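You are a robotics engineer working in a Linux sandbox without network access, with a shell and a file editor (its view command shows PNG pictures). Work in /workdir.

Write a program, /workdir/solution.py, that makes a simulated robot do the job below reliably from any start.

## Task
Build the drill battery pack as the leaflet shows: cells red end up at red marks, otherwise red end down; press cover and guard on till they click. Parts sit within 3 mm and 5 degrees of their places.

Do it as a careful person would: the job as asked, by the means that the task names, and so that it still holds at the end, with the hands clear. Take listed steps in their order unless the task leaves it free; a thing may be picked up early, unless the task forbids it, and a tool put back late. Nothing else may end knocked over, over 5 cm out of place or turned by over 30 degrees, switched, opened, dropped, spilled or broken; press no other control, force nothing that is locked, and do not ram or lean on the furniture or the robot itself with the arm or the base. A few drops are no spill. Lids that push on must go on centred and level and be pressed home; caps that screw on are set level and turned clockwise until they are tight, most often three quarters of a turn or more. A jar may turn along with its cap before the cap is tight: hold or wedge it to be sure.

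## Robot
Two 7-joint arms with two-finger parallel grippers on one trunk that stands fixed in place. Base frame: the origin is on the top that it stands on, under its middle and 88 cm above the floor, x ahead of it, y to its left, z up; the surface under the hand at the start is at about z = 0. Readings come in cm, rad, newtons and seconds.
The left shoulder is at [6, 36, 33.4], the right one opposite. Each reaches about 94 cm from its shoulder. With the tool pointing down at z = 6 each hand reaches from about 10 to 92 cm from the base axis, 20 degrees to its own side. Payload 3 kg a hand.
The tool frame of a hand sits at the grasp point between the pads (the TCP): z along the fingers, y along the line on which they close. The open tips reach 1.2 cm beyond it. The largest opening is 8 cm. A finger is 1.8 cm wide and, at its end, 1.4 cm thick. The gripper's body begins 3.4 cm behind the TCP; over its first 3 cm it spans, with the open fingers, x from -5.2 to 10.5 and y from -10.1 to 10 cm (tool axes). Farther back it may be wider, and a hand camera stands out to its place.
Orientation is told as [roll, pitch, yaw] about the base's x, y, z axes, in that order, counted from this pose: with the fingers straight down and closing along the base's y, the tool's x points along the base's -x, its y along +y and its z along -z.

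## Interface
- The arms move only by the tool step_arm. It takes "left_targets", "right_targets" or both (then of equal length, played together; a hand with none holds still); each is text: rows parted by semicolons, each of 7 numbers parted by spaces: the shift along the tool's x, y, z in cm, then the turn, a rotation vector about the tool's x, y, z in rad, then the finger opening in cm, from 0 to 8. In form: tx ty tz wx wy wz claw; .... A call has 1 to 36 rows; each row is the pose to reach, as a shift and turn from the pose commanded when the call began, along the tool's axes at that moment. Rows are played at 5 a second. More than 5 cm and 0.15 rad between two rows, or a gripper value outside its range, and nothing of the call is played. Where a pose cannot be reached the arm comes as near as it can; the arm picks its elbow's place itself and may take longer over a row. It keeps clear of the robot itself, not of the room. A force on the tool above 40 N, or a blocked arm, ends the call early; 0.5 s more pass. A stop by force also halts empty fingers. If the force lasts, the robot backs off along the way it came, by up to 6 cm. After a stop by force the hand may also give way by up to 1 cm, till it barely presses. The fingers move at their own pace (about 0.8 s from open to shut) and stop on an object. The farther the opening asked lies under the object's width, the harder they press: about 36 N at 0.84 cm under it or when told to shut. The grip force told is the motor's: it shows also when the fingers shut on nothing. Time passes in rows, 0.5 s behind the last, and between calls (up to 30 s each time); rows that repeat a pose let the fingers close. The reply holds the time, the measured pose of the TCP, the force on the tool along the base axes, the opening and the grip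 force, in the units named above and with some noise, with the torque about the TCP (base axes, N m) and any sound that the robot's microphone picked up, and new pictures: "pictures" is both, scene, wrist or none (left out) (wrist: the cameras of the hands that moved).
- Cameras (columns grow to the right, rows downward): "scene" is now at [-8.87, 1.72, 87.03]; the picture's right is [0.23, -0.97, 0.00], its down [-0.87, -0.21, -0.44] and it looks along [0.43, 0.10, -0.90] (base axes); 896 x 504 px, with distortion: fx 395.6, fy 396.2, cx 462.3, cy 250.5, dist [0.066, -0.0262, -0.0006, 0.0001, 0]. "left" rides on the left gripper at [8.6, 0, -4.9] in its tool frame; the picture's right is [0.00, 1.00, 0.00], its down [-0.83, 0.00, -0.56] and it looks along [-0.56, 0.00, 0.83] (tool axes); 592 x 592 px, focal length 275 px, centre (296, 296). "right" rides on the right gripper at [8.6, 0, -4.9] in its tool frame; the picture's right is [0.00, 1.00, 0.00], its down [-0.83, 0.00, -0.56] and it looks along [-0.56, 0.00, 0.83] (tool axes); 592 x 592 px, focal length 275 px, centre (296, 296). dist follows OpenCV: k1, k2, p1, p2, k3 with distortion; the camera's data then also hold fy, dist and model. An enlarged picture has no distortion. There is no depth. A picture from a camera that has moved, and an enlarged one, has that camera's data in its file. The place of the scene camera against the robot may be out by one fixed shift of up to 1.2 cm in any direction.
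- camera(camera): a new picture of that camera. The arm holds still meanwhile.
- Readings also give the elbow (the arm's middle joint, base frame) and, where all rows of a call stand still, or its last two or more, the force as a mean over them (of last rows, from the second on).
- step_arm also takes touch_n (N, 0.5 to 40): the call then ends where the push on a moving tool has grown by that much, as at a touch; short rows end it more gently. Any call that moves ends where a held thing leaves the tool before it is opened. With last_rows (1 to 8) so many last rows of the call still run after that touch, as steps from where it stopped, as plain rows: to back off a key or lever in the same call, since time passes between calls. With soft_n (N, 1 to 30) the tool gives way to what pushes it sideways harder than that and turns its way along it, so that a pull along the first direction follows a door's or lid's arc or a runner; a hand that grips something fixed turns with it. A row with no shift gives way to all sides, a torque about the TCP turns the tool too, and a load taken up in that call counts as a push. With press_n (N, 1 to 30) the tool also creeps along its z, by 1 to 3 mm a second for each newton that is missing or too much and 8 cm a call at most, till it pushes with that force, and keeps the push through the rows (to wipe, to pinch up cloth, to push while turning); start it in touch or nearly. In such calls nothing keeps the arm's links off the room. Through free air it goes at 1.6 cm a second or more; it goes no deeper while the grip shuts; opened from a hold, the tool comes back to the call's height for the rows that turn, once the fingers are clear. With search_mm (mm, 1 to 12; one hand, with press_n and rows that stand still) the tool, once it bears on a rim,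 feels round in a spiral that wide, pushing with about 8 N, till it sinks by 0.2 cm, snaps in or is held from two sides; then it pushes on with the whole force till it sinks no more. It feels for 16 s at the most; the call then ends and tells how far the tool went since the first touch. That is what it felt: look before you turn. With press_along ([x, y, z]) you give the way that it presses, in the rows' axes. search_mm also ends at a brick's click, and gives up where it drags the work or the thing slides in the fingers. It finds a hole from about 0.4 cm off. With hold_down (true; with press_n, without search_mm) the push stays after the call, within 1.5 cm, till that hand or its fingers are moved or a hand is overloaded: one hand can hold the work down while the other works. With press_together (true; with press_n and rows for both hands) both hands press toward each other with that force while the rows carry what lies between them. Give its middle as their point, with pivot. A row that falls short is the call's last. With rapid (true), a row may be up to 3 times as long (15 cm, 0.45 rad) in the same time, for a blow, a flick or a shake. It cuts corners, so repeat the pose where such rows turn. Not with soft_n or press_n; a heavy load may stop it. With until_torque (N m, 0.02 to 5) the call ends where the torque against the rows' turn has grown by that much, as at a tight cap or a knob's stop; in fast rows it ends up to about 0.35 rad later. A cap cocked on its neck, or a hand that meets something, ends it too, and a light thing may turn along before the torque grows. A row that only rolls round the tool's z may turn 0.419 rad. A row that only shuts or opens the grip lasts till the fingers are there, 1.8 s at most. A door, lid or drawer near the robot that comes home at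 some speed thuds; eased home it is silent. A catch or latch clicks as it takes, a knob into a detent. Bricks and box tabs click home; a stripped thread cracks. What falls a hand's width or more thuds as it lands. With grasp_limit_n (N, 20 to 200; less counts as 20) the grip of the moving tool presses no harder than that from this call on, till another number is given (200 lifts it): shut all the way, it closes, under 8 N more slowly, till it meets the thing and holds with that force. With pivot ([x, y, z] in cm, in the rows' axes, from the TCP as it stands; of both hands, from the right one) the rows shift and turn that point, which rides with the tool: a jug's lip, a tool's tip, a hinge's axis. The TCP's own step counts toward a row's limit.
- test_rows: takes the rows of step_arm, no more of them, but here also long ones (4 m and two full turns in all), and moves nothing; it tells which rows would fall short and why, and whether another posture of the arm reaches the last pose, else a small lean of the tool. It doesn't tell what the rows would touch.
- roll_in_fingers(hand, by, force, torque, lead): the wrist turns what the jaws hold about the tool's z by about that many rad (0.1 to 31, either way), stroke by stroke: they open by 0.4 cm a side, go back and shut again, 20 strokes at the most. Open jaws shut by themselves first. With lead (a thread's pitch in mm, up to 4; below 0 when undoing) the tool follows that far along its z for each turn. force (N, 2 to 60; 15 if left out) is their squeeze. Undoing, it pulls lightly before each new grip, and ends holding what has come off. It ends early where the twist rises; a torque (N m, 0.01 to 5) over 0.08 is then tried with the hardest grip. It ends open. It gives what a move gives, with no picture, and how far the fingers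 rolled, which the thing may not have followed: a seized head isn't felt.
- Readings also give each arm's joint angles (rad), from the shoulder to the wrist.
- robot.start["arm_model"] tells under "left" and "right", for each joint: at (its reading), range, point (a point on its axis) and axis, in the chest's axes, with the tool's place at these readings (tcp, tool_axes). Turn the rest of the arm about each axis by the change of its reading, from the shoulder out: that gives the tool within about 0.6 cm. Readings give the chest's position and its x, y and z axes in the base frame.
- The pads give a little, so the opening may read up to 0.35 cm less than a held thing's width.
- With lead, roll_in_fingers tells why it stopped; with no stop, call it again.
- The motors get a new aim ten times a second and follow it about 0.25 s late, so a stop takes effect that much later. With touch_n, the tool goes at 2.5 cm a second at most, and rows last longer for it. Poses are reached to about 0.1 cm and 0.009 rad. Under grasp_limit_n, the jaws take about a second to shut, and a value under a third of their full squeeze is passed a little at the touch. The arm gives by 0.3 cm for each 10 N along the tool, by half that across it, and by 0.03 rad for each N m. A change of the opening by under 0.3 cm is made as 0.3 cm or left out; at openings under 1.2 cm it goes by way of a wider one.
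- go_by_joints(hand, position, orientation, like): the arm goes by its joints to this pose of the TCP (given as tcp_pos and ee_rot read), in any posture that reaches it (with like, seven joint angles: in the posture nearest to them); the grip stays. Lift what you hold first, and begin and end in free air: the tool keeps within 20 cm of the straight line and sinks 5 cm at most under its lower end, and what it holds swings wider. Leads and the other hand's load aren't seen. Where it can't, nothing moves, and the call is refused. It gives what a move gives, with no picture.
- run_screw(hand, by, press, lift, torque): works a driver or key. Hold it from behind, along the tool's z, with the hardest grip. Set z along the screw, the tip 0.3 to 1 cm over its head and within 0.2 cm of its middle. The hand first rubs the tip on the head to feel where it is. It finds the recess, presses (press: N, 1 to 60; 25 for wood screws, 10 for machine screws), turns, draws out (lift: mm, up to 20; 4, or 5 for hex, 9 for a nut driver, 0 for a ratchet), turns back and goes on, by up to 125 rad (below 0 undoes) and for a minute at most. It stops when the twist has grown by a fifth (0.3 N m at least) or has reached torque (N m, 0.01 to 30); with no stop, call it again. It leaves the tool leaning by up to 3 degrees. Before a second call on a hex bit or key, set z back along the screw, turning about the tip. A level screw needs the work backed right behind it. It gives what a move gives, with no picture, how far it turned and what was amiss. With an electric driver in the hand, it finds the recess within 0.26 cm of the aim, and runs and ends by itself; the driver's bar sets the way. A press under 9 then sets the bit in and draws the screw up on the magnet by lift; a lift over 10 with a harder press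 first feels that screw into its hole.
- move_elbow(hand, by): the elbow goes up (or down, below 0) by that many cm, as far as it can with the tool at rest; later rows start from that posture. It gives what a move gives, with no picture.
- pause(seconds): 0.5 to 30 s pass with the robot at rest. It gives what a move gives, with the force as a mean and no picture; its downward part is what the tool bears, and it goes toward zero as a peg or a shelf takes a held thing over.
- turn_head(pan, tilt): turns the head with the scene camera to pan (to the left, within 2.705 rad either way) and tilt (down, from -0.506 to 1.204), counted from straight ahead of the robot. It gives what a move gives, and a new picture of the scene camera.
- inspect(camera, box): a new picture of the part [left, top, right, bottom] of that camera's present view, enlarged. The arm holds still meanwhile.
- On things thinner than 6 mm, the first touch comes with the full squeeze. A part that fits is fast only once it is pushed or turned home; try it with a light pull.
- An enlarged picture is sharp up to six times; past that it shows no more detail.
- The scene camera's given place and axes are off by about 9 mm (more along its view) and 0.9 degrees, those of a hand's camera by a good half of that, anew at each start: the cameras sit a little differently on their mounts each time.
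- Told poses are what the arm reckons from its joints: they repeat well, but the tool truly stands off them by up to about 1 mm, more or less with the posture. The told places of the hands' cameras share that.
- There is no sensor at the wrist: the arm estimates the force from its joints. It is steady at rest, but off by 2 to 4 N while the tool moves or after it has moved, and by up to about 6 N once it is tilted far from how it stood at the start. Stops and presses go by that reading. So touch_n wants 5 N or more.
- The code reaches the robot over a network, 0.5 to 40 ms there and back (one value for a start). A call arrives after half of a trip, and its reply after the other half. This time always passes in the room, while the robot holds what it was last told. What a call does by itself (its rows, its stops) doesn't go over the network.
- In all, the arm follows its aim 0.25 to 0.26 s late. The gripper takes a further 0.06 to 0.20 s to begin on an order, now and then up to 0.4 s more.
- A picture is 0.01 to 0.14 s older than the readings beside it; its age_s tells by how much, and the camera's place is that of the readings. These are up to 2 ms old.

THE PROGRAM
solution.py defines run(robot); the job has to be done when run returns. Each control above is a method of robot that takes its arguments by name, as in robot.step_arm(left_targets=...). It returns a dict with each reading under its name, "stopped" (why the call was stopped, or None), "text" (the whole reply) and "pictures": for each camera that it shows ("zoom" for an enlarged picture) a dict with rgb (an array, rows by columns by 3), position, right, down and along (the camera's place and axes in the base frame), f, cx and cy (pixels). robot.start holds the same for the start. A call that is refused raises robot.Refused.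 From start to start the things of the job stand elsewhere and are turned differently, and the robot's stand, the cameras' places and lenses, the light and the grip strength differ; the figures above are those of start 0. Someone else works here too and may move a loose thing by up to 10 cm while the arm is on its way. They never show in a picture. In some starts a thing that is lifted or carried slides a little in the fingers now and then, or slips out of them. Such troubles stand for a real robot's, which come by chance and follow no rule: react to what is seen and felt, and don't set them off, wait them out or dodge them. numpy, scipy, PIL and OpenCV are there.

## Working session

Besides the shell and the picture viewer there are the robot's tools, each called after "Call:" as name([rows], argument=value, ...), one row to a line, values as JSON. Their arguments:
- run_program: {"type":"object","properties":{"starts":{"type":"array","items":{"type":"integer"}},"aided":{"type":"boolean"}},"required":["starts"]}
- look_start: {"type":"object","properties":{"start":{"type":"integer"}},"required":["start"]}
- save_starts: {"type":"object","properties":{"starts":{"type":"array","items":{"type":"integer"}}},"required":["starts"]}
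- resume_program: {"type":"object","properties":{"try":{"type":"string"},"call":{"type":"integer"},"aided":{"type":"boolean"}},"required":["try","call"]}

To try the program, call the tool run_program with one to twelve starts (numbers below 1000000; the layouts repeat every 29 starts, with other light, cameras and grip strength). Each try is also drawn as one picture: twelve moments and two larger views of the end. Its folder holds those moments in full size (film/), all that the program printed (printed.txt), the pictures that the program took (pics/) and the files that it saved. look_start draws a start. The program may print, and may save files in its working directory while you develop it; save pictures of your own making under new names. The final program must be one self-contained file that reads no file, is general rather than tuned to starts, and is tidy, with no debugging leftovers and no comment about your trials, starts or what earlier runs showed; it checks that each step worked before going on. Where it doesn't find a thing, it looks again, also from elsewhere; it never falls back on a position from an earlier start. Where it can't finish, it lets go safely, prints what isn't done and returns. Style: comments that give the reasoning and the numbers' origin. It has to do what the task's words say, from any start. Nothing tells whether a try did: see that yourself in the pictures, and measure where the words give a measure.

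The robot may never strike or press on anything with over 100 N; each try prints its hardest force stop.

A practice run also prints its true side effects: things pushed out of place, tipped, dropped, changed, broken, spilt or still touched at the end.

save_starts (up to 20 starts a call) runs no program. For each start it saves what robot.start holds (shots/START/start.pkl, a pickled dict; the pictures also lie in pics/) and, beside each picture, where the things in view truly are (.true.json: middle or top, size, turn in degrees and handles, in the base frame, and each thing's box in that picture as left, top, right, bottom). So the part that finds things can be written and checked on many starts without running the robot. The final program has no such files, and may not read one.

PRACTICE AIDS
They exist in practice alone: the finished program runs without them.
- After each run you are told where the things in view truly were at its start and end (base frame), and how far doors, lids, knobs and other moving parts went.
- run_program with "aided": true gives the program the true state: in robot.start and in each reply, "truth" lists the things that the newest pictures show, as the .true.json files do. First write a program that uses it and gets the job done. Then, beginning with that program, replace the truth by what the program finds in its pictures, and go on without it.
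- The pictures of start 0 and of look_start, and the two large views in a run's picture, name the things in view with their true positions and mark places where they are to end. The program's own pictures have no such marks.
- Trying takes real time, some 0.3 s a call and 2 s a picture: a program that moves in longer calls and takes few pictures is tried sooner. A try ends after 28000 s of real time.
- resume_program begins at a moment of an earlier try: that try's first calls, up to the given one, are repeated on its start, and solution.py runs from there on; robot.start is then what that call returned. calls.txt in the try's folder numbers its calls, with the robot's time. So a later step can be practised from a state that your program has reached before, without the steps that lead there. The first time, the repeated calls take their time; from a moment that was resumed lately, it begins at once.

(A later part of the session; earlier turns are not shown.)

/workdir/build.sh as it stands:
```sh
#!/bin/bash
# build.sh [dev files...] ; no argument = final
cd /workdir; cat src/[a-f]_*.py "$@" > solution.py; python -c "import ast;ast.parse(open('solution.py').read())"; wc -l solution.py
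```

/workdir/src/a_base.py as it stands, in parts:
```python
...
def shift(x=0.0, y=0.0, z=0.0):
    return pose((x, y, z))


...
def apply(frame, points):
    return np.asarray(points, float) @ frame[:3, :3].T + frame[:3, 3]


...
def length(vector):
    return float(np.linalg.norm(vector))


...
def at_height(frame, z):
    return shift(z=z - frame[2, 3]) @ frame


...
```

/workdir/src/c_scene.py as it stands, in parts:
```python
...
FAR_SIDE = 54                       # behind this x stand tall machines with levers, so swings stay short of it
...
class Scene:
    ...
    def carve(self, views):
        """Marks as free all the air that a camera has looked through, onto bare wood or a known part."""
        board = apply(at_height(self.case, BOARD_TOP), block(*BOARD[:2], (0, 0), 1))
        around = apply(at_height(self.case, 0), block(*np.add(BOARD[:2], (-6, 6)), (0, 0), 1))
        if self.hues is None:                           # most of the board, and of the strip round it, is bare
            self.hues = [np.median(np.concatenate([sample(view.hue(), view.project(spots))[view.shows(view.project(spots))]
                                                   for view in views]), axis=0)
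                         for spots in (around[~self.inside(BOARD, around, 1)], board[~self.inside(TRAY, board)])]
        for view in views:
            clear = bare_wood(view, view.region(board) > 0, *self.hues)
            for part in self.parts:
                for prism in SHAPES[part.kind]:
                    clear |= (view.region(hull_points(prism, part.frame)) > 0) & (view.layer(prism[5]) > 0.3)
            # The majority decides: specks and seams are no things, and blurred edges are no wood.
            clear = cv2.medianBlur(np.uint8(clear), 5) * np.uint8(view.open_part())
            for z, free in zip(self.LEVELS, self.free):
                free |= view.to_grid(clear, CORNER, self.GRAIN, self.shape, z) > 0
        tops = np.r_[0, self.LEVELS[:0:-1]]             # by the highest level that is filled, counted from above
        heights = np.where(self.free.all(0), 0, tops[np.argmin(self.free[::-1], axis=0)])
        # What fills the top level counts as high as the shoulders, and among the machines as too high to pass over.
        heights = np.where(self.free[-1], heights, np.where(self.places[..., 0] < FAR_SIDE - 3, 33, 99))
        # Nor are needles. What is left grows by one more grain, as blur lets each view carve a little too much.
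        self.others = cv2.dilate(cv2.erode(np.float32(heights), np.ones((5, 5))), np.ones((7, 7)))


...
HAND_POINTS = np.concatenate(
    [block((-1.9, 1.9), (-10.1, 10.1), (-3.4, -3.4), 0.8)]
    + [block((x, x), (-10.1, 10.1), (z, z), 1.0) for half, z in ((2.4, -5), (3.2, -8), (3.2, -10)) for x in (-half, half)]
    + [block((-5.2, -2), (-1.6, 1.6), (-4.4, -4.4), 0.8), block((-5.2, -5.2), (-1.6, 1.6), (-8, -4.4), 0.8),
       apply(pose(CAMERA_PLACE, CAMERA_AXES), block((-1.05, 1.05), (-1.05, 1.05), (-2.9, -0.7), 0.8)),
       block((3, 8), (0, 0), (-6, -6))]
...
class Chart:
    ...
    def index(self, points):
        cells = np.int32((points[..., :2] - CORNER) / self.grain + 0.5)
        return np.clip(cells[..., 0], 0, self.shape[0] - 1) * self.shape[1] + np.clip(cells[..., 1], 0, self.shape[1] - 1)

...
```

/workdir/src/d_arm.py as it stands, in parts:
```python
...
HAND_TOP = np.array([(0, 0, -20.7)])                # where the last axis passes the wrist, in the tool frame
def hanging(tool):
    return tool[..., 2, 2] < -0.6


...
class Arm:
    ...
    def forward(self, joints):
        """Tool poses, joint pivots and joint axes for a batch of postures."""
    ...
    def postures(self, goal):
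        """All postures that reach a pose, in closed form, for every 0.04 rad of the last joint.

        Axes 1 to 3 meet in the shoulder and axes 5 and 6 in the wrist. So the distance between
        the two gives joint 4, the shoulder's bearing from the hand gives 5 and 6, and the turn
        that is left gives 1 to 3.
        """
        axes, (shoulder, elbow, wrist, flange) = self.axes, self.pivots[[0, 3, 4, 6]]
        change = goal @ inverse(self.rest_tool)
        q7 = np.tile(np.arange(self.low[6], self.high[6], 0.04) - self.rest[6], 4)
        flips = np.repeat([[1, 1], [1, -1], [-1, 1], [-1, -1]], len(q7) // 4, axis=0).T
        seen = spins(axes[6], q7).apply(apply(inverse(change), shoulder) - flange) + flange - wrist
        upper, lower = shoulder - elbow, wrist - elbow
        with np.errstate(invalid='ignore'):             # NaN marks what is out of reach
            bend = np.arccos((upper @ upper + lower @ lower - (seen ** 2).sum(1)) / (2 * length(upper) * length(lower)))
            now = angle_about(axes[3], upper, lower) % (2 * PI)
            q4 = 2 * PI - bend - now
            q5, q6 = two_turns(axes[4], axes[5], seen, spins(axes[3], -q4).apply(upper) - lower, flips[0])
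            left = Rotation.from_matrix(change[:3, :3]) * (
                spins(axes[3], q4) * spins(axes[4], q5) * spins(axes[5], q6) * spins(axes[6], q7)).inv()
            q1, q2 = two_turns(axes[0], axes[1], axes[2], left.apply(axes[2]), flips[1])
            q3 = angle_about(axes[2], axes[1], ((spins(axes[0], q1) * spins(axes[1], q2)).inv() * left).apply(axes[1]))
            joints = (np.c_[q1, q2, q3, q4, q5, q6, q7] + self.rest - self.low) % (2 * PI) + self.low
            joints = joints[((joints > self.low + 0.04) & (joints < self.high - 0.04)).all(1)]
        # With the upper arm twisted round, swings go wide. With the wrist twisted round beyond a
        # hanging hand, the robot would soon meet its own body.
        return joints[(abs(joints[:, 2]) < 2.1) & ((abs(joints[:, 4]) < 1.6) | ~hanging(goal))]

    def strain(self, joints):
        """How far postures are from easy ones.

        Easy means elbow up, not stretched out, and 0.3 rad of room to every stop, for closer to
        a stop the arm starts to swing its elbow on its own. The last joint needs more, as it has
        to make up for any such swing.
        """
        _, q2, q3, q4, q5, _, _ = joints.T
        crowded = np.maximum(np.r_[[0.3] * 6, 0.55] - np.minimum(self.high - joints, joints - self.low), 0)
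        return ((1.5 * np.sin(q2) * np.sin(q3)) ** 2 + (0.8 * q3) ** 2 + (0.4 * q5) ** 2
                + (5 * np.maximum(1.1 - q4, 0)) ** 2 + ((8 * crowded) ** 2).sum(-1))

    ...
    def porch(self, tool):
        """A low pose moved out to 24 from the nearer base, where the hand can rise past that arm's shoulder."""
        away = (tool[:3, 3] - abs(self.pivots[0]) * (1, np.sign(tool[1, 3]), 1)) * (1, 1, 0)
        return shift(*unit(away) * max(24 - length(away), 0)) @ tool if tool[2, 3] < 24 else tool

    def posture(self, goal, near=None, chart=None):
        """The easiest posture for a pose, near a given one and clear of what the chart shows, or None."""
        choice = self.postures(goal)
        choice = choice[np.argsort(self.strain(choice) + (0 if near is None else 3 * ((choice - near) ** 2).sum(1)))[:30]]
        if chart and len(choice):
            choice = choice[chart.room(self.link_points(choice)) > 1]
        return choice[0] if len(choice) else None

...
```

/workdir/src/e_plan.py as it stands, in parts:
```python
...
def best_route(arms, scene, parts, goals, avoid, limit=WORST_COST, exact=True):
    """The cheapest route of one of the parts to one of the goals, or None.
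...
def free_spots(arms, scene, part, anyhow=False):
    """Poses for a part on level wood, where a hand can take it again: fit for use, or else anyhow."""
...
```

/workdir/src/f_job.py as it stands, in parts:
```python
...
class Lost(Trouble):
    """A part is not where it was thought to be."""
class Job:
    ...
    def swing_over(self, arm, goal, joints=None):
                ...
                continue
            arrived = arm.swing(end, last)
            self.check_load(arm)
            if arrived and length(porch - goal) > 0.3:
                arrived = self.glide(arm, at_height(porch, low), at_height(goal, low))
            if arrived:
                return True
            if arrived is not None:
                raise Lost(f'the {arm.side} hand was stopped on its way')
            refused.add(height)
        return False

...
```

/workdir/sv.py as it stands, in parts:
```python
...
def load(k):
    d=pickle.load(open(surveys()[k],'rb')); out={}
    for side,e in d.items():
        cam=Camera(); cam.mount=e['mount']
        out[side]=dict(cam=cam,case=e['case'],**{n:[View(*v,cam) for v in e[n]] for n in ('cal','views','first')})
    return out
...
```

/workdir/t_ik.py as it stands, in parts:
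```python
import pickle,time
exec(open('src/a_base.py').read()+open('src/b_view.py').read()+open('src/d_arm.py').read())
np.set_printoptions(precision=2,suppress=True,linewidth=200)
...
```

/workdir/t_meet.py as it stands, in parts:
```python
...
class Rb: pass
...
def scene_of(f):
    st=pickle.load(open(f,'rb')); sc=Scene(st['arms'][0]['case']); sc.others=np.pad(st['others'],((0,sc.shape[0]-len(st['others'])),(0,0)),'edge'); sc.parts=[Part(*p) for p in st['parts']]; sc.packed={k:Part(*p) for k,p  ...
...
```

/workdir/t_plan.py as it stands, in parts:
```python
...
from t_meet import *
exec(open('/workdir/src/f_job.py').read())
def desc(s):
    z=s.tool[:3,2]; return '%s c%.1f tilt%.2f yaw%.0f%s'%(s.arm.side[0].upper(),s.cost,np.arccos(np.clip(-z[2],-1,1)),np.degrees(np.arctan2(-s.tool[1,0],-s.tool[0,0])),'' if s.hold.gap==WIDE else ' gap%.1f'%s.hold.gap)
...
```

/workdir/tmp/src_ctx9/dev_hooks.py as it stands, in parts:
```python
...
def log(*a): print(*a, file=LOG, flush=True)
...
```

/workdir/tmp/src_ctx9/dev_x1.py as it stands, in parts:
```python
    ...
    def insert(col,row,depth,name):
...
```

```bash
cd /workdir && python - <<'E'
p='src/c_scene.py'; s=open(p).read()
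old=s[s.index("        # What fills the top level counts as high as the shoulders"):s.index("        # Nor are needles.")]
new='''        # What fills the top level counts as high as the shoulders. If it is 6 broad and at the back, it is a tall machine.
        broad = cv2.morphologyEx(np.uint8(~self.free[-1]), cv2.MORPH_OPEN, np.ones((41, 41)))
        heights = np.where(self.free[-1], heights, np.where(broad * self.places[..., 0] > FAR_SIDE - 3, 99, 33))
'''
s=s.replace(old,new); s=s.replace("# Nor are needles. What is left","# Needles are no things either. What is left"); open(p,'w').write(s)
E
cat t_meet.py | head -20; cat > tmp/near.py <<'E'
# how near did arms come to the other base in logged moves, and which fell short
import sys; sys.path.insert(0,'/workdir')
from t_plan import *
import re,glob
r=Rb(); r.start=pickle.load(open('shots/0/start.pkl','rb')); job=Job(r); A={'r':job.right,'l':job.left}
for f in sorted(glob.glob('runs/03[3-9]_*/log.txt')+glob.glob('runs/029_*/log.txt')):
    prev={}
    for l in open(f):
        m=re.match(r'  #(\d+) \S+ (step|go_b) (.) \[(.*?)\].* q \[(.*?)\](.*)',l)
        if not m: continue
        arm=A[m[3]]; q=np.array(m[5].split(),float); p=np.array(m[4].split(),float); q0=prev.get(m[3]); prev[m[3]]=q
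        other=arm.pivots[0]*(1,-1,1)
        def dist(q):
            t,pv,_=arm.forward(q[None]); pv=pv[0]; seg=np.r_[np.linspace(pv[3],pv[4],20),np.linspace(pv[4],pv[6],4)]
            return np.linalg.norm(seg-other,axis=1).min(), np.linalg.norm((seg-other)[:,:2],axis=1).min()
        short='other arm' in m[6]
        if m[2]=='step' and q0 is not None and (short or (dist(q)[1]<27 and abs(q[2]-q0[2])>.3) or dist(q)[1]<23):
            print(f[5:-8],m[1],m[3],p.round(0),'q0',q0,'d %.0f %.0f'%dist(q0),'q',q,'d %.0f %.0f'%dist(q),'SHORT'*short)
E
python tmp/near.py | cut -c1-200 | tail -50
```

```text
from sv import *
class Rb: pass
def arms_for(k):
    r=Rb(); r.start=pickle.load(open(f'shots/{k%29}/start.pkl','rb')); return Arm(r,'right'),Arm(r,'left')
def scene_of(f):
    st=pickle.load(open(f,'rb')); sc=Scene(st['arms'][0]['case']); sc.others=np.pad(st['others'],((0,sc.shape[0]-len(st['others'])),(0,0)),'edge'); sc.parts=[Part(*p) for p in st['parts']]; sc.packed={k:Part(*p) for k,p in st['done'].items()}; return sc
if __name__=='__main__':
  R,L=arms_for(17); sc=scene_of('runs/016_start17/state039.pkl')
  print(L.low,L.high,R.low,R.high)
  L.hold=cell_hold(False); L.aim=tool_pose((41.8,43.5,4.7),np.radians(-106))
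  hub=tool_pose((34,16.2,38)); q0=L.posture(hub)
  for g,t in meetings(L,R,Chart(sc))[:8]:
    path=np.linspace(q0,g.joints,20); T=L.forward(path)[0]
    print('%.1f %.1f'%(g.cost,t.cost),g.joints.round(1),t.joints.round(1),'x',g.tool[:3,0].round(1),'z',g.tool[:3,2].round(1),'minz %.1f'%T[:,2,3].min(),Rotation.from_matrix(g.tool[:3,:3]@DOWN).as_euler('xyz').round(2))
035_start12 182 r [32. 40. 11.] q0 [ 1.2  0.7  0.   1.1  0.   1.  -3.4] d 30 26 q [ 0.9  1.   0.5  1.2 -0.5  0.8 -3.1] d 26 26 
035_start12 187 r [32. 39. 14.] q0 [ 0.9  1.2  0.5  1.2 -0.6  0.7 -3.1] d 29 24 q [ 0.9  1.   0.6  1.2 -0.5  0.8 -3.1] d 22 21 
035_start12 276 r [32. 37.  9.] q0 [ 1.   1.   0.4  1.1 -0.3  1.2 -3.4] d 24 24 q [ 0.8  1.2  0.8  1.  -0.8  1.2 -3.2] d 27 27 
035_start4 85 r [29. 28. 11.] q0 [ 1.1  0.5  0.1  1.6 -0.1  1.  -3. ] d 27 27 q [ 0.9  0.7  0.4  1.7 -0.3  0.8 -2.8] d 25 23 
035_start4 90 r [29. 28. 12.] q0 [ 0.9  0.8  0.3  1.6 -0.4  0.7 -2.8] d 31 29 q [ 0.9  0.7  0.4  1.7 -0.3  0.8 -2.8] d 25 23 
035_start4 157 r [30. 35. 16.] q0 [ 1.4  0.7 -0.3  1.4  0.5  1.   1.9] d 27 27 q [1.  0.7 0.2 1.5 0.1 0.8 2. ] d 29 29 SHORT
035_start4 159 r [30. 35. 30.] q0 [1.  0.7 0.2 1.5 0.1 0.8 2. ] d 29 29 q [1.1 0.6 0.2 1.4 0.1 1.1 2.1] d 22 22 
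035_start4 278 r [29. 29. 16.] q0 [ 0.9  0.7  0.3  1.7 -0.4  0.7  0.3] d 30 28 q [ 0.9  0.6  0.4  1.7 -0.3  0.8  0.2] d 24 23 
035_start4 282 r [27. 30. 16.] q0 [ 1.3  0.6 -0.   1.5  0.1  1.1 -0.1] d 19 19 q [ 0.7  0.8  0.7  1.6 -0.5  1.   0.3] d 23 21 
035_start4 286 r [27. 30.  3.] q0 [ 0.7  0.9  0.7  1.5 -0.6  0.9  0.3] d 25 23 q [ 0.8  1.   0.6  1.5 -0.6  0.8  0.3] d 26 20 
035_start4 287 r [27. 30.  3.] q0 [ 0.8  1.   0.6  1.5 -0.6  0.8  0.3] d 26 20 q [ 0.8  1.   0.6  1.5 -0.6  0.8  0.3] d 26 20 
035_start5 225 r [28. 44. 11.] q0 [1.2 1.  0.1 1.2 0.7 0.7 1.8] d 23 22 q [1.2 1.1 0.1 1.1 0.7 0.6 1.8] d 24 22 
035_start5 228 r [28. 44.  5.] q0 [1.2 1.1 0.1 1.1 0.7 0.6 1.8] d 24 22 q [1.2 1.2 0.1 1.1 0.7 0.6 1.7] d 27 22 
035_start5 229 r [28. 44.  5.] q0 [1.2 1.2 0.1 1.1 0.7 0.6 1.7] d 27 22 q [1.2 1.2 0.1 1.1 0.7 0.6 1.7] d 27 22 
035_start5 231 r [28. 44. 16.] q0 [1.2 1.2 0.1 1.1 0.7 0.6 1.7] d 27 22 q [1.2 1.  0.1 1.2 0.7 0.7 1.8] d 23 22 
035_start6 126 r [32. 40. 11.] q0 [ 1.   0.8  0.3  1.2 -0.2  0.9 -3.3] d 28 27 q [ 0.8  1.1  0.7  1.2 -0.7  0.8 -3.1] d 25 24 
035_start6 136 r [32. 40. 30.] q0 [ 0.8  1.   0.7  1.2 -0.6  1.  -3.1] d 25 24 q [ 0.8  0.9  0.8  1.1 -0.6  1.1 -3.2] d 24 23 
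038_start178 86 r [29. 28. 10.] q0 [ 1.3  0.5 -0.   1.6  0.   1.  -0.2] d 19 19 q [ 0.9  0.7  0.4  1.7 -0.4  0.8  0. ] d 25 23 
038_start178 136 r [32. 40. 11.] q0 [ 1.   0.8  0.3  1.1 -0.2  1.  -3.1] d 29 28 q [ 0.9  1.1  0.6  1.2 -0.6  0.8 -2.9] d 23 21 
038_start178 150 r [29. 35. 16.] q0 [ 1.4  0.8 -0.2  1.4  0.5  1.   1.6] d 22 22 q [1.  0.8 0.3 1.4 0.  0.9 1.8] d 25 24 
038_start179 132 r [32. 40. 11.] q0 [ 1.1  0.8  0.3  1.1 -0.2  1.  -3.1] d 22 21 q [ 0.9  1.1  0.6  1.2 -0.6  0.8 -2.9] d 23 21 
038_start180 126 r [26. 18. 16.] q0 [ 1.2  0.6  0.   2.1 -0.1  0.5 -1.9] d 33 28 q [ 1.2  0.3  0.1  2.1 -0.1  0.7 -1.9] d 23 22 
038_start185 134 r [32. 34. 16.] q0 [ 1.   1.1  0.3  1.2 -0.3  0.9 -2. ] d 29 27 q [ 1.   0.9  0.4  1.2 -0.3  1.1 -2. ] d 23 23 
038_start185 161 r [29. 30. 16.] q0 [1.1 0.7 0.1 1.  0.  1.6 0.4] d 31 29 q [ 1.   0.9  0.4  1.2 -0.2  1.3  0.5] d 22 22 
038_start186 84 r [29. 35. 16.] q0 [1.2 0.9 0.1 1.2 0.2 1.2 1.1] d 21 20 q [1.2 0.9 0.1 1.2 0.2 1.2 1.1] d 21 20 
038_start186 85 r [29. 34. 11.] q0 [1.2 0.9 0.1 1.2 0.2 1.2 1.1] d 21 20 q [1.2 0.9 0.1 1.2 0.2 1.1 1.1] d 21 21 
038_start186 88 r [29. 34.  5.] q0 [1.2 0.9 0.1 1.2 0.2 1.1 1.1] d 21 21 q [1.2 1.  0.1 1.2 0.2 1.  1.1] d 23 21 
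038_start186 89 r [29. 34.  5.] q0 [1.2 1.  0.1 1.2 0.2 1.  1.1] d 23 21 q [1.2 1.  0.1 1.2 0.2 1.  1.1] d 23 21 
038_start189 134 r [26. 18. 30.] q0 [ 1.2  0.2  0.   2.1 -0.   0.8 -1.9] d 28 28 q [ 1.2  0.1  0.1  2.  -0.   1.  -1.9] d 24 22 
038_start189 283 r [25. 26. 16.] q0 [ 1.9  0.6 -0.7  2.   1.2  0.6  1.7] d 26 26 q [1.1 0.4 0.2 2.1 0.6 0.3 2.1] d 25 24 SHORT
038_start189 285 r [27. 25. 30.] q0 [1.1 0.4 0.2 2.1 0.6 0.3 2.1] d 25 24 q [ 1.8  0.2 -0.6  2.   0.7  0.7  2.1] d 26 25 
038_start189 304 r [25. 26. 16.] q0 [ 1.8  0.5 -0.6  2.   1.1  0.6  1.7] d 26 26 q [1.2 0.4 0.1 2.1 0.6 0.3 2. ] d 25 24 SHORT
038_start189 306 r [27. 25. 30.] q0 [1.2 0.4 0.1 2.1 0.6 0.3 2. ] d 25 24 q [ 1.8  0.2 -0.6  2.   0.7  0.7  2.1] d 26 25 
038_start189 373 r [28. 27. 17.] q0 [ 2.1  0.7 -1.1  1.8  1.   1.   1.7] d 27 26 q [ 1.3  0.5 -0.1  1.9  0.4  0.6  2. ] d 27 26 SHORT
038_start189 386 r [27. 28. 16.] q0 [ 2.   0.6 -0.9  1.8  0.9  1.   1.7] d 24 24 q [1.1 0.5 0.1 1.9 0.3 0.6 2. ] d 28 27 SHORT
038_start189 413 r [22. 29. 16.] q0 [ 1.1  0.6  0.1  1.8  0.4  0.8 -1.7] d 28 26 q [ 0.7  0.7  0.6  1.8 -0.   0.7 -1.4] d 26 23 
038_start189 414 r [22. 29.  9.] q0 [ 0.7  0.7  0.6  1.8 -0.   0.7 -1.4] d 26 23 q [ 0.7  0.8  0.6  1.8 -0.2  0.6 -1.3] d 27 22 
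038_start189 419 r [26. 35.  9.] q0 [ 0.8  1.1  0.6  1.3 -0.2  0.8 -1.4] d 29 24 q [ 0.8  1.   0.6  1.4 -0.2  0.8 -1.4] d 26 22 
038_start189 424 r [26. 34.  9.] q0 [ 0.8  0.9  0.6  1.2 -0.3  1.2 -2. ] d 28 27 q [ 0.8  1.1  0.7  1.2 -0.4  1.1 -2. ] d 25 22 
038_start189 456 r [28. 29.  3.] q0 [ 0.6  0.8  0.6  1.8 -0.7  0.5 -3. ] d 32 28 q [ 0.7  0.9  0.6  1.7 -0.8  0.4 -3. ] d 27 22 
038_start189 457 r [28. 29.  3.] q0 [ 0.7  0.9  0.6  1.7 -0.8  0.4 -3. ] d 27 22 q [ 0.7  0.9  0.6  1.8 -0.8  0.4 -3. ] d 28 20 
038_start190 138 r [32. 39. 30.] q0 [ 0.8  0.9  0.6  1.2 -0.5  0.9 -3.1] d 29 29 q [ 0.9  0.8  0.6  1.1 -0.4  1.1 -3.2] d 25 23 
038_start191 86 r [29. 30. 10.] q0 [ 1.2  0.6  0.   1.6 -0.   1.  -0.9] d 26 26 q [ 0.8  0.8  0.5  1.6 -0.5  0.9 -0.6] d 28 25 
038_start191 118 r [28. 34. 16.] q0 [ 1.5  0.7 -0.4  1.4  0.6  1.1  1.6] d 25 24 q [ 0.9  0.8  0.5  1.5 -0.1  0.8  2. ] d 21 19 
038_start191 122 r [28. 34.  5.] q0 [ 0.9  0.8  0.4  1.5 -0.1  0.8  2. ] d 26 25 q [1.  0.9 0.3 1.5 0.1 0.7 1.9] d 27 23 
038_start191 123 r [28. 34.  5.] q0 [1.  0.9 0.3 1.5 0.1 0.7 1.9] d 27 23 q [1.  0.9 0.3 1.5 0.1 0.7 1.9] d 27 23 
038_start191 143 r [28. 34. 16.] q0 [ 1.6  0.7 -0.5  1.4  0.7  1.1  1.6] d 23 22 q [ 0.8  0.8  0.5  1.5 -0.2  0.8  2. ] d 27 26 
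038_start191 147 r [28. 34.  5.] q0 [ 0.9  0.9  0.4  1.5 -0.1  0.8  2. ] d 28 24 q [1.  0.9 0.3 1.5 0.  0.7 1.9] d 27 23 
038_start191 148 r [28. 34.  5.] q0 [1.  0.9 0.3 1.5 0.  0.7 1.9] d 27 23 q [1.  0.9 0.3 1.5 0.  0.7 1.9] d 27 23 
038_start191 237 l [ 29. -25.   9.] q0 [-0.1  0.5  1.2  2.2 -0.7  0.3 -3.1] d 33 33 q [ 0.8  0.7  0.3  2.  -1.  -0.2 -2.8] d 29 25 
```

```bash
cd /workdir && python - <<'E'
p='src/d_arm.py'; s=open(p).read()
old=s[s.index("        # With the upper arm twisted round, swings go wide."):s.index("    def strain(self, joints):")]
new='''        # With the upper arm twisted round, swings go wide. With the wrist twisted round beyond a
        # hanging hand, the robot would soon meet its own body.
        joints = joints[(abs(joints[:, 2]) < 2.1) & ((abs(joints[:, 4]) < 1.6) | ~hanging(goal))]
        if min(length(point[:2] - shoulder[:2] * (1, -1)) for point in (goal[:3, 3], *apply(goal, HAND_TOP))) < 27:
            joints = joints[joints[:, 2] * np.sign(shoulder[1]) < -0.2]     # so near the other arm, it keeps the elbow forward
        return joints

'''
s=s.replace(old,new); open(p,'w').write(s)
p='src/f_job.py'; s=open(p).read()
s=s.replace("""                raise Lost(f'the {arm.side} hand was stopped on its way')
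""","""                raise (Lost if arm.reply['stopped'] else Trouble)(f'the {arm.side} hand did not get where it was sent')
""")
open(p,'w').write(s)
E
for k in 178 179 180 185 186 189 190 191; do mkdir -p tmp/st/start$k; cp $(ls runs/038_start$k/state0*.pkl | head -1) tmp/st/start$k/state.pkl; done
(timeout 570 python t_plan.py 189 178 185 186 190 191 55 > tmp/p1.txt 2>&1 &) ; timeout 570 python t_plan.py 43 48 56 57 2 30 > tmp/p2.txt 2>&1; sleep 20; cat tmp/p1.txt tmp/p2.txt | grep -v -- '-- [0-9]s'; cat tmp/f1.txt
```

```text
15 72s
   7.1 cell (29,44) L c1.0 tilt0.65 yaw-37 -> R c1.9 tilt0.00 yaw-90 meet 22 1.6 [2s]
   7.5 cell (46,42 lying) L c1.6 tilt0.08 yaw-1 -> R c2.2 tilt0.00 yaw-90 meet 8 0.8 [1s]
   7.0 guard (23,28) R c4.3 tilt0.45 yaw-76 -> R c1.9 tilt0.45 yaw-180 [53s]
     aside at [46.8 35.1  0. ] z [-0.  0.  1.]
4 67s
   5.4 cell (32,45) L c1.1 tilt0.65 yaw-63 -> L c2.6 tilt0.65 yaw-90 [1s]
   8.4 guard (35,18) L c2.5 tilt0.25 yaw-37 -> L c0.4 tilt0.25 yaw180 [53s]
     aside at [48.4 33.4  0. ] z [ 0. -0.  1.]
11 28s
   9.7 cell (34,47 lying) R c3.5 tilt0.45 yaw90 -> L c0.9 tilt0.00 yaw-90 meet 15 1.2 [3s]
   4.6 guard (36,1) R c3.6 tilt0.25 yaw-9 -> R c0.7 tilt0.25 yaw90 [7s]
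12 54s
   4.5 cell (42,17) R c1.2 tilt0.20 yaw-2 -> R c1.1 tilt0.20 yaw-90 [1s]
   4.6 guard (36,19) L c1.9 tilt0.00 yaw-20 -> L c0.3 tilt0.00 yaw-0 [37s]
     aside at [48.3 33.5  0. ] z [0. 0. 1.]
16 15s
   6.7 cell (32,45) L c1.5 tilt0.45 yaw-50 -> R c1.9 tilt0.00 yaw-90 meet 15 1.7 [1s]
   6.4 cell (30,49) L c2.1 tilt0.65 yaw-43 -> L c2.6 tilt0.65 yaw-90 [1s]
17 65s
   8.2 cell (28,47) L c4.0 tilt0.65 yaw-47 -> L c2.5 tilt0.65 yaw-90 [1s]
   -- 35s
   9.0 guard (37,6) R c1.6 tilt0.25 yaw150 gap8.0 -> R c0.1 tilt0.25 yaw0 [17s]
     aside at [ 39.4 -10.    0.9] z [0. 0. 1.]
26 65s
   11.3 cell (45,15 lying) R c4.6 tilt0.33 yaw2 gap8.0 -> R c0.5 tilt0.32 yaw0 SIDE [-3.6  0.   0. ] [23s]
     aside at [36.5  9.5  2. ] z [1. 0. 0.]
   7.0 cell (32,45) L c1.0 tilt0.65 yaw-61 -> R c1.9 tilt0.00 yaw-90 meet 23 1.7 [1s]
   7.7 guard (23,26) R c1.8 tilt0.25 yaw158 gap8.0 -> R c1.6 tilt0.25 yaw0 [32s]
     aside at [46.8 33.5  0. ] z [-0. -0.  1.]
14 111s
   4.2 cell (35,49) L c1.2 tilt0.25 yaw-14 -> L c2.8 tilt0.25 yaw-90 [2s]
   7.2 cell (29,49) L c1.1 tilt0.65 yaw-45 -> R c1.9 tilt0.00 yaw-90 meet 10 1.7 [2s]
   9.3 cell (46,42 lying) L c1.9 tilt0.26 yaw-3 -> R c2.2 tilt0.00 yaw-90 meet 8 0.8 [2s]
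   -- 62s
   16.5 guard (21,30 lying) R c9.2 tilt0.45 yaw151 gap2.6 -> R c0.5 tilt0.45 yaw90 [30s]
     aside at [36.5 -5.5  0.9] z [ 0. -0.  1.]
19 102s
   7.1 cell (37,52 lying) L c4.7 tilt0.41 yaw91 -> L c0.9 tilt0.40 yaw0 SIDE [ 3.3 -1.4  0. ] [23s]
     aside at [29.2 -7.   2. ] z [1. 0. 0.]
   4.8 cell (32,45) L c0.6 tilt0.65 yaw-45 -> L c2.5 tilt0.65 yaw-90 [1s]
   -- 39s
   11.0 guard (22,37) L c8.1 tilt0.75 yaw33 -> L c0.7 tilt0.75 yaw0 [28s]
27 89s
   4.6 cell (32,45) L c1.3 tilt0.45 yaw-31 -> L c2.5 tilt0.45 yaw-90 [1s]
   -- 51s
   12.7 guard (19,28 lying) R c5.7 tilt0.45 yaw170 gap2.6 -> R c0.2 tilt0.45 yaw-180 [23s]
     aside at [32.2 -8.6  0.9] z [0. 0. 1.]
28 61s
   4.4 cell (32,45) L c3.1 tilt0.25 yaw-14 -> L c1.0 tilt0.25 yaw-90 [1s]
   -- 35s
   17.0 guard (21,31 lying) R c6.0 tilt0.53 yaw-162 gap2.6 -> R c0.5 tilt0.53 yaw-180 [16s]
     aside at [32.2 -8.5  0.9] z [-0. -0.  1.]
2 44s
   12.5 cell (46,15 lying) R c4.7 tilt0.36 yaw-2 gap8.0 -> R c1.2 tilt0.36 yaw45 SIDE [-3.3 -1.4  0. ] [19s]
     aside at [38.  12.5  2. ] z [0.71 0.71 0.  ]
   7.5 cell (29,45) L c1.4 tilt0.65 yaw-32 -> R c1.9 tilt0.00 yaw-90 meet 22 1.7 [1s]
   8.8 cell (47,46 lying) L c1.9 tilt0.25 yaw23 gap2.6 -> R c1.3 tilt0.00 yaw-90 meet 8 1.2 [1s]
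   6.2 guard (24,41) L c3.3 tilt0.75 yaw18 -> L c0.7 tilt0.75 yaw-0 [6s]
1 9s
033_start202 31s n23 min0.64 false0.00 
033_start201 23s n18 min0.68 false0.00 
033_start200 28s n23 min0.63 false0.24 
033_start194 26s n19 min0.70 false0.00 
033_start193 39s n24 min0.67 false0.21 
033_start188 37s n15 min0.76 false0.16 
033_start187 44s n22 min0.65 false0.24 
033_start182 33s n14 min0.77 false0.14 
033_start177 33s n13 min0.71 false0.00 
033_start176 42s n20 min0.68 false0.00 
033_start175 37s n19 min0.70 false0.27 
033_start174 41s n24 min0.65 false0.05 
```

```bash
cd /workdir && cat > tmp/g15.py <<'E'
import sys; sys.path.insert(0,'/workdir')
from t_plan import *
sc=scene_of(sys.argv[1]); r=Rb(); r.start=pickle.load(open('shots/15/start.pkl','rb')); job=Job(r); job.scene=sc
g=[p for p in sc.parts if p.kind=='guard'][0]
rt=best_route(job.arms,sc,[g],free_spots(job.arms,sc,g),[],30,exact=False)
s=rt.pick; print(rt.cost,desc(s),s.tool[:3,3].round(1),s.joints.round(2),s.hold.gap)
a=s.arm; q=s.joints
for t in (shift(z=6)@s.tool,at_height(s.tool,16),at_height(a.porch(s.tool),16),at_height(a.porch(s.tool),30)):
    q=a.posture(t,q); H=apply(t,HAND_POINTS); d=np.linalg.norm(H[:,:2]-a.pivots[0,:2]*(1,-1),axis=1)
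    print(t[:3,3].round(1),None if q is None else q.round(2),'hand r %.1f at z %.1f'%(d.min(),H[d.argmin(),2]))
E
python tmp/g15.py runs/038_start189/state336.pkl;python tmp/g15.py runs/038_start189/state040.pkl; grep -A6 'route.*guard' runs/038_start189/log.txt | tail -22 | cut -c1-170; grep -h "other arm" runs/03[23]_*/log.txt | cut -c1-200 | head -20
```

```text
6.411266779526486 R c4.3 tilt0.45 yaw-76 [22.8 27.6  2.6] [ 0.64  0.92  0.56  1.91 -0.91  0.12 -3.13] 1.4
[22.8 27.6  8.6] [ 0.5   0.84  0.74  1.98 -0.92  0.24 -3.13] hand r 12.6 at z 12.5
[22.8 27.6 16. ] [ 0.3   0.8   0.99  2.01 -0.93  0.41 -3.13] hand r 12.6 at z 19.9
[27.5 25.3 16. ] [ 0.12  0.9   1.1   2.02 -1.03  0.49 -3.17] hand r 17.4 at z 19.9
[27.5 25.3 30. ] [-0.08  0.89  1.47  1.98 -0.93  0.8  -3.21] hand r 17.4 at z 33.9
  #421 918.0 step r [29.94 34.81 15.99] o7.97 F [-0.1, -0.7, 1.0] q [ 0.7  0.9  0.7  1.4 -0.2  1.  -1.4]  
  #422 919.9 go_b r [29.84 33.23 15.97] o7.97 F [1.2, -0.9, -0.2] q [ 1.2  0.9  0.   1.2  0.2  1.3 -2.3]  
  #423 921.9 step r [26.28 33.61 15.98] o7.97 F [2.9, -1.2, 0.6] q [ 0.8  0.9  0.6  1.2 -0.3  1.2 -2. ]  
  #424 923.5 step r [26.27 33.6   8.54] o4.77 F [1.2, -0.4, 1.0] q [ 0.8  1.1  0.7  1.2 -0.4  1.1 -2. ]  
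  #425 camera
  refit 0.26 [-0.152 -1.004  0.001] [-0.    0.   -0.28]
--
 route 16.7 guard [25.9 29.2  0.9] [-0.  0.  1.] r c7.0 tilt0.25 yaw-92 gap 8 -> r c0.0 tilt0.25 yaw0
  #449 979.8 go_b l [27.95 55.79 47.99] o2.85 F [0.4, -0.2, -0.4] q [-0.7 -0.8  0.   2.4  0.   1.6 -0.7]  
  #450 981.9 go_b r [ 33.99 -16.18  37.94] o4.77 F [2.4, -0.8, 1.1] q [-0.3 -0.9  0.7  2.5  0.5  1.4  0.1]  
  #451 987.0 go_b r [28.86 28.88 21.95] o4.77 F [1.8, -1.8, 0.3] q [ 0.5  0.6  0.8  1.8 -0.5  0.7 -3.2]  
  #452 988.1 step r [27.95 29.13 15.96] o4.77 F [2.8, -0.8, 0.8] q [ 0.6  0.7  0.7  1.8 -0.6  0.6 -3.1]  
  #453 989.4 step r [27.86 29.17  9.15] o7.97 F [2.2, -2.1, 1.0] q [ 0.6  0.8  0.6  1.8 -0.7  0.5 -3. ]  
  #454 camera
--
 route 1.4 guard [36.6 -5.5  0.9] [0. 0. 1.] r c0.7 tilt0.00 yaw0 gap 1.4 -> r c0.7 tilt0.00 yaw-180
  #466 1012.7 step r [36.58 -5.51 16.  ] o4.43 F [1.6, -0.5, -0.7] q [ 0.3 -0.1  0.5  2.7  0.6  0.4  1.8]  
  #467 1014.8 go_b r [36.54 -5.47 16.02] o4.43 F [0.3, 0.9, 0.1] q [ 0.8 -0.  -0.   2.6  0.   0.5  0.8]  
  #468 1016.1 step r [36.6  -5.44  8.32] o4.80 F [0.3, 0.2, 1.4] q [0.8 0.2 0.  2.6 0.  0.3 0.8]  
  #469 camera
  refit 1.00 [0.029 0.14  0.   ] [-0.    -0.     0.003]
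  #471 1019.5 step r [36.58 -5.29  2.38] o4.80 F [1.2, -0.1, 2.9] q [ 0.8  0.4  0.   2.6 -0.   0.2  0.8] {'touch_n': 8} Traceback (most recent call last):
  File "/workdir/tmp/g15.py", line 3, in <module>
    sc=scene_of(sys.argv[1]); r=Rb(); r.start=pickle.load(open('shots/15/start.pkl','rb')); job=Job(r); job.scene=sc
  File "/workdir/t_meet.py", line 6, in scene_of
    st=pickle.load(open(f,'rb')); sc=Scene(st['arms'][0]['case']); sc.others=np.pad(st['others'],((0,sc.shape[0]-len(st['others'])),(0,0)),'edge'); sc.parts=[Part(*p) for p in st['parts']]; sc.packed={k:Part(*p) for k,p in st['done'].items()}; return sc
                   ~~~~^^^^^^^^
FileNotFoundError: [Errno 2] No such file or directory: 'runs/038_start189/state040.pkl'
```

```bash
cd /workdir && ./build.sh src/dev_hooks.py
```

```text
2043 solution.py
```

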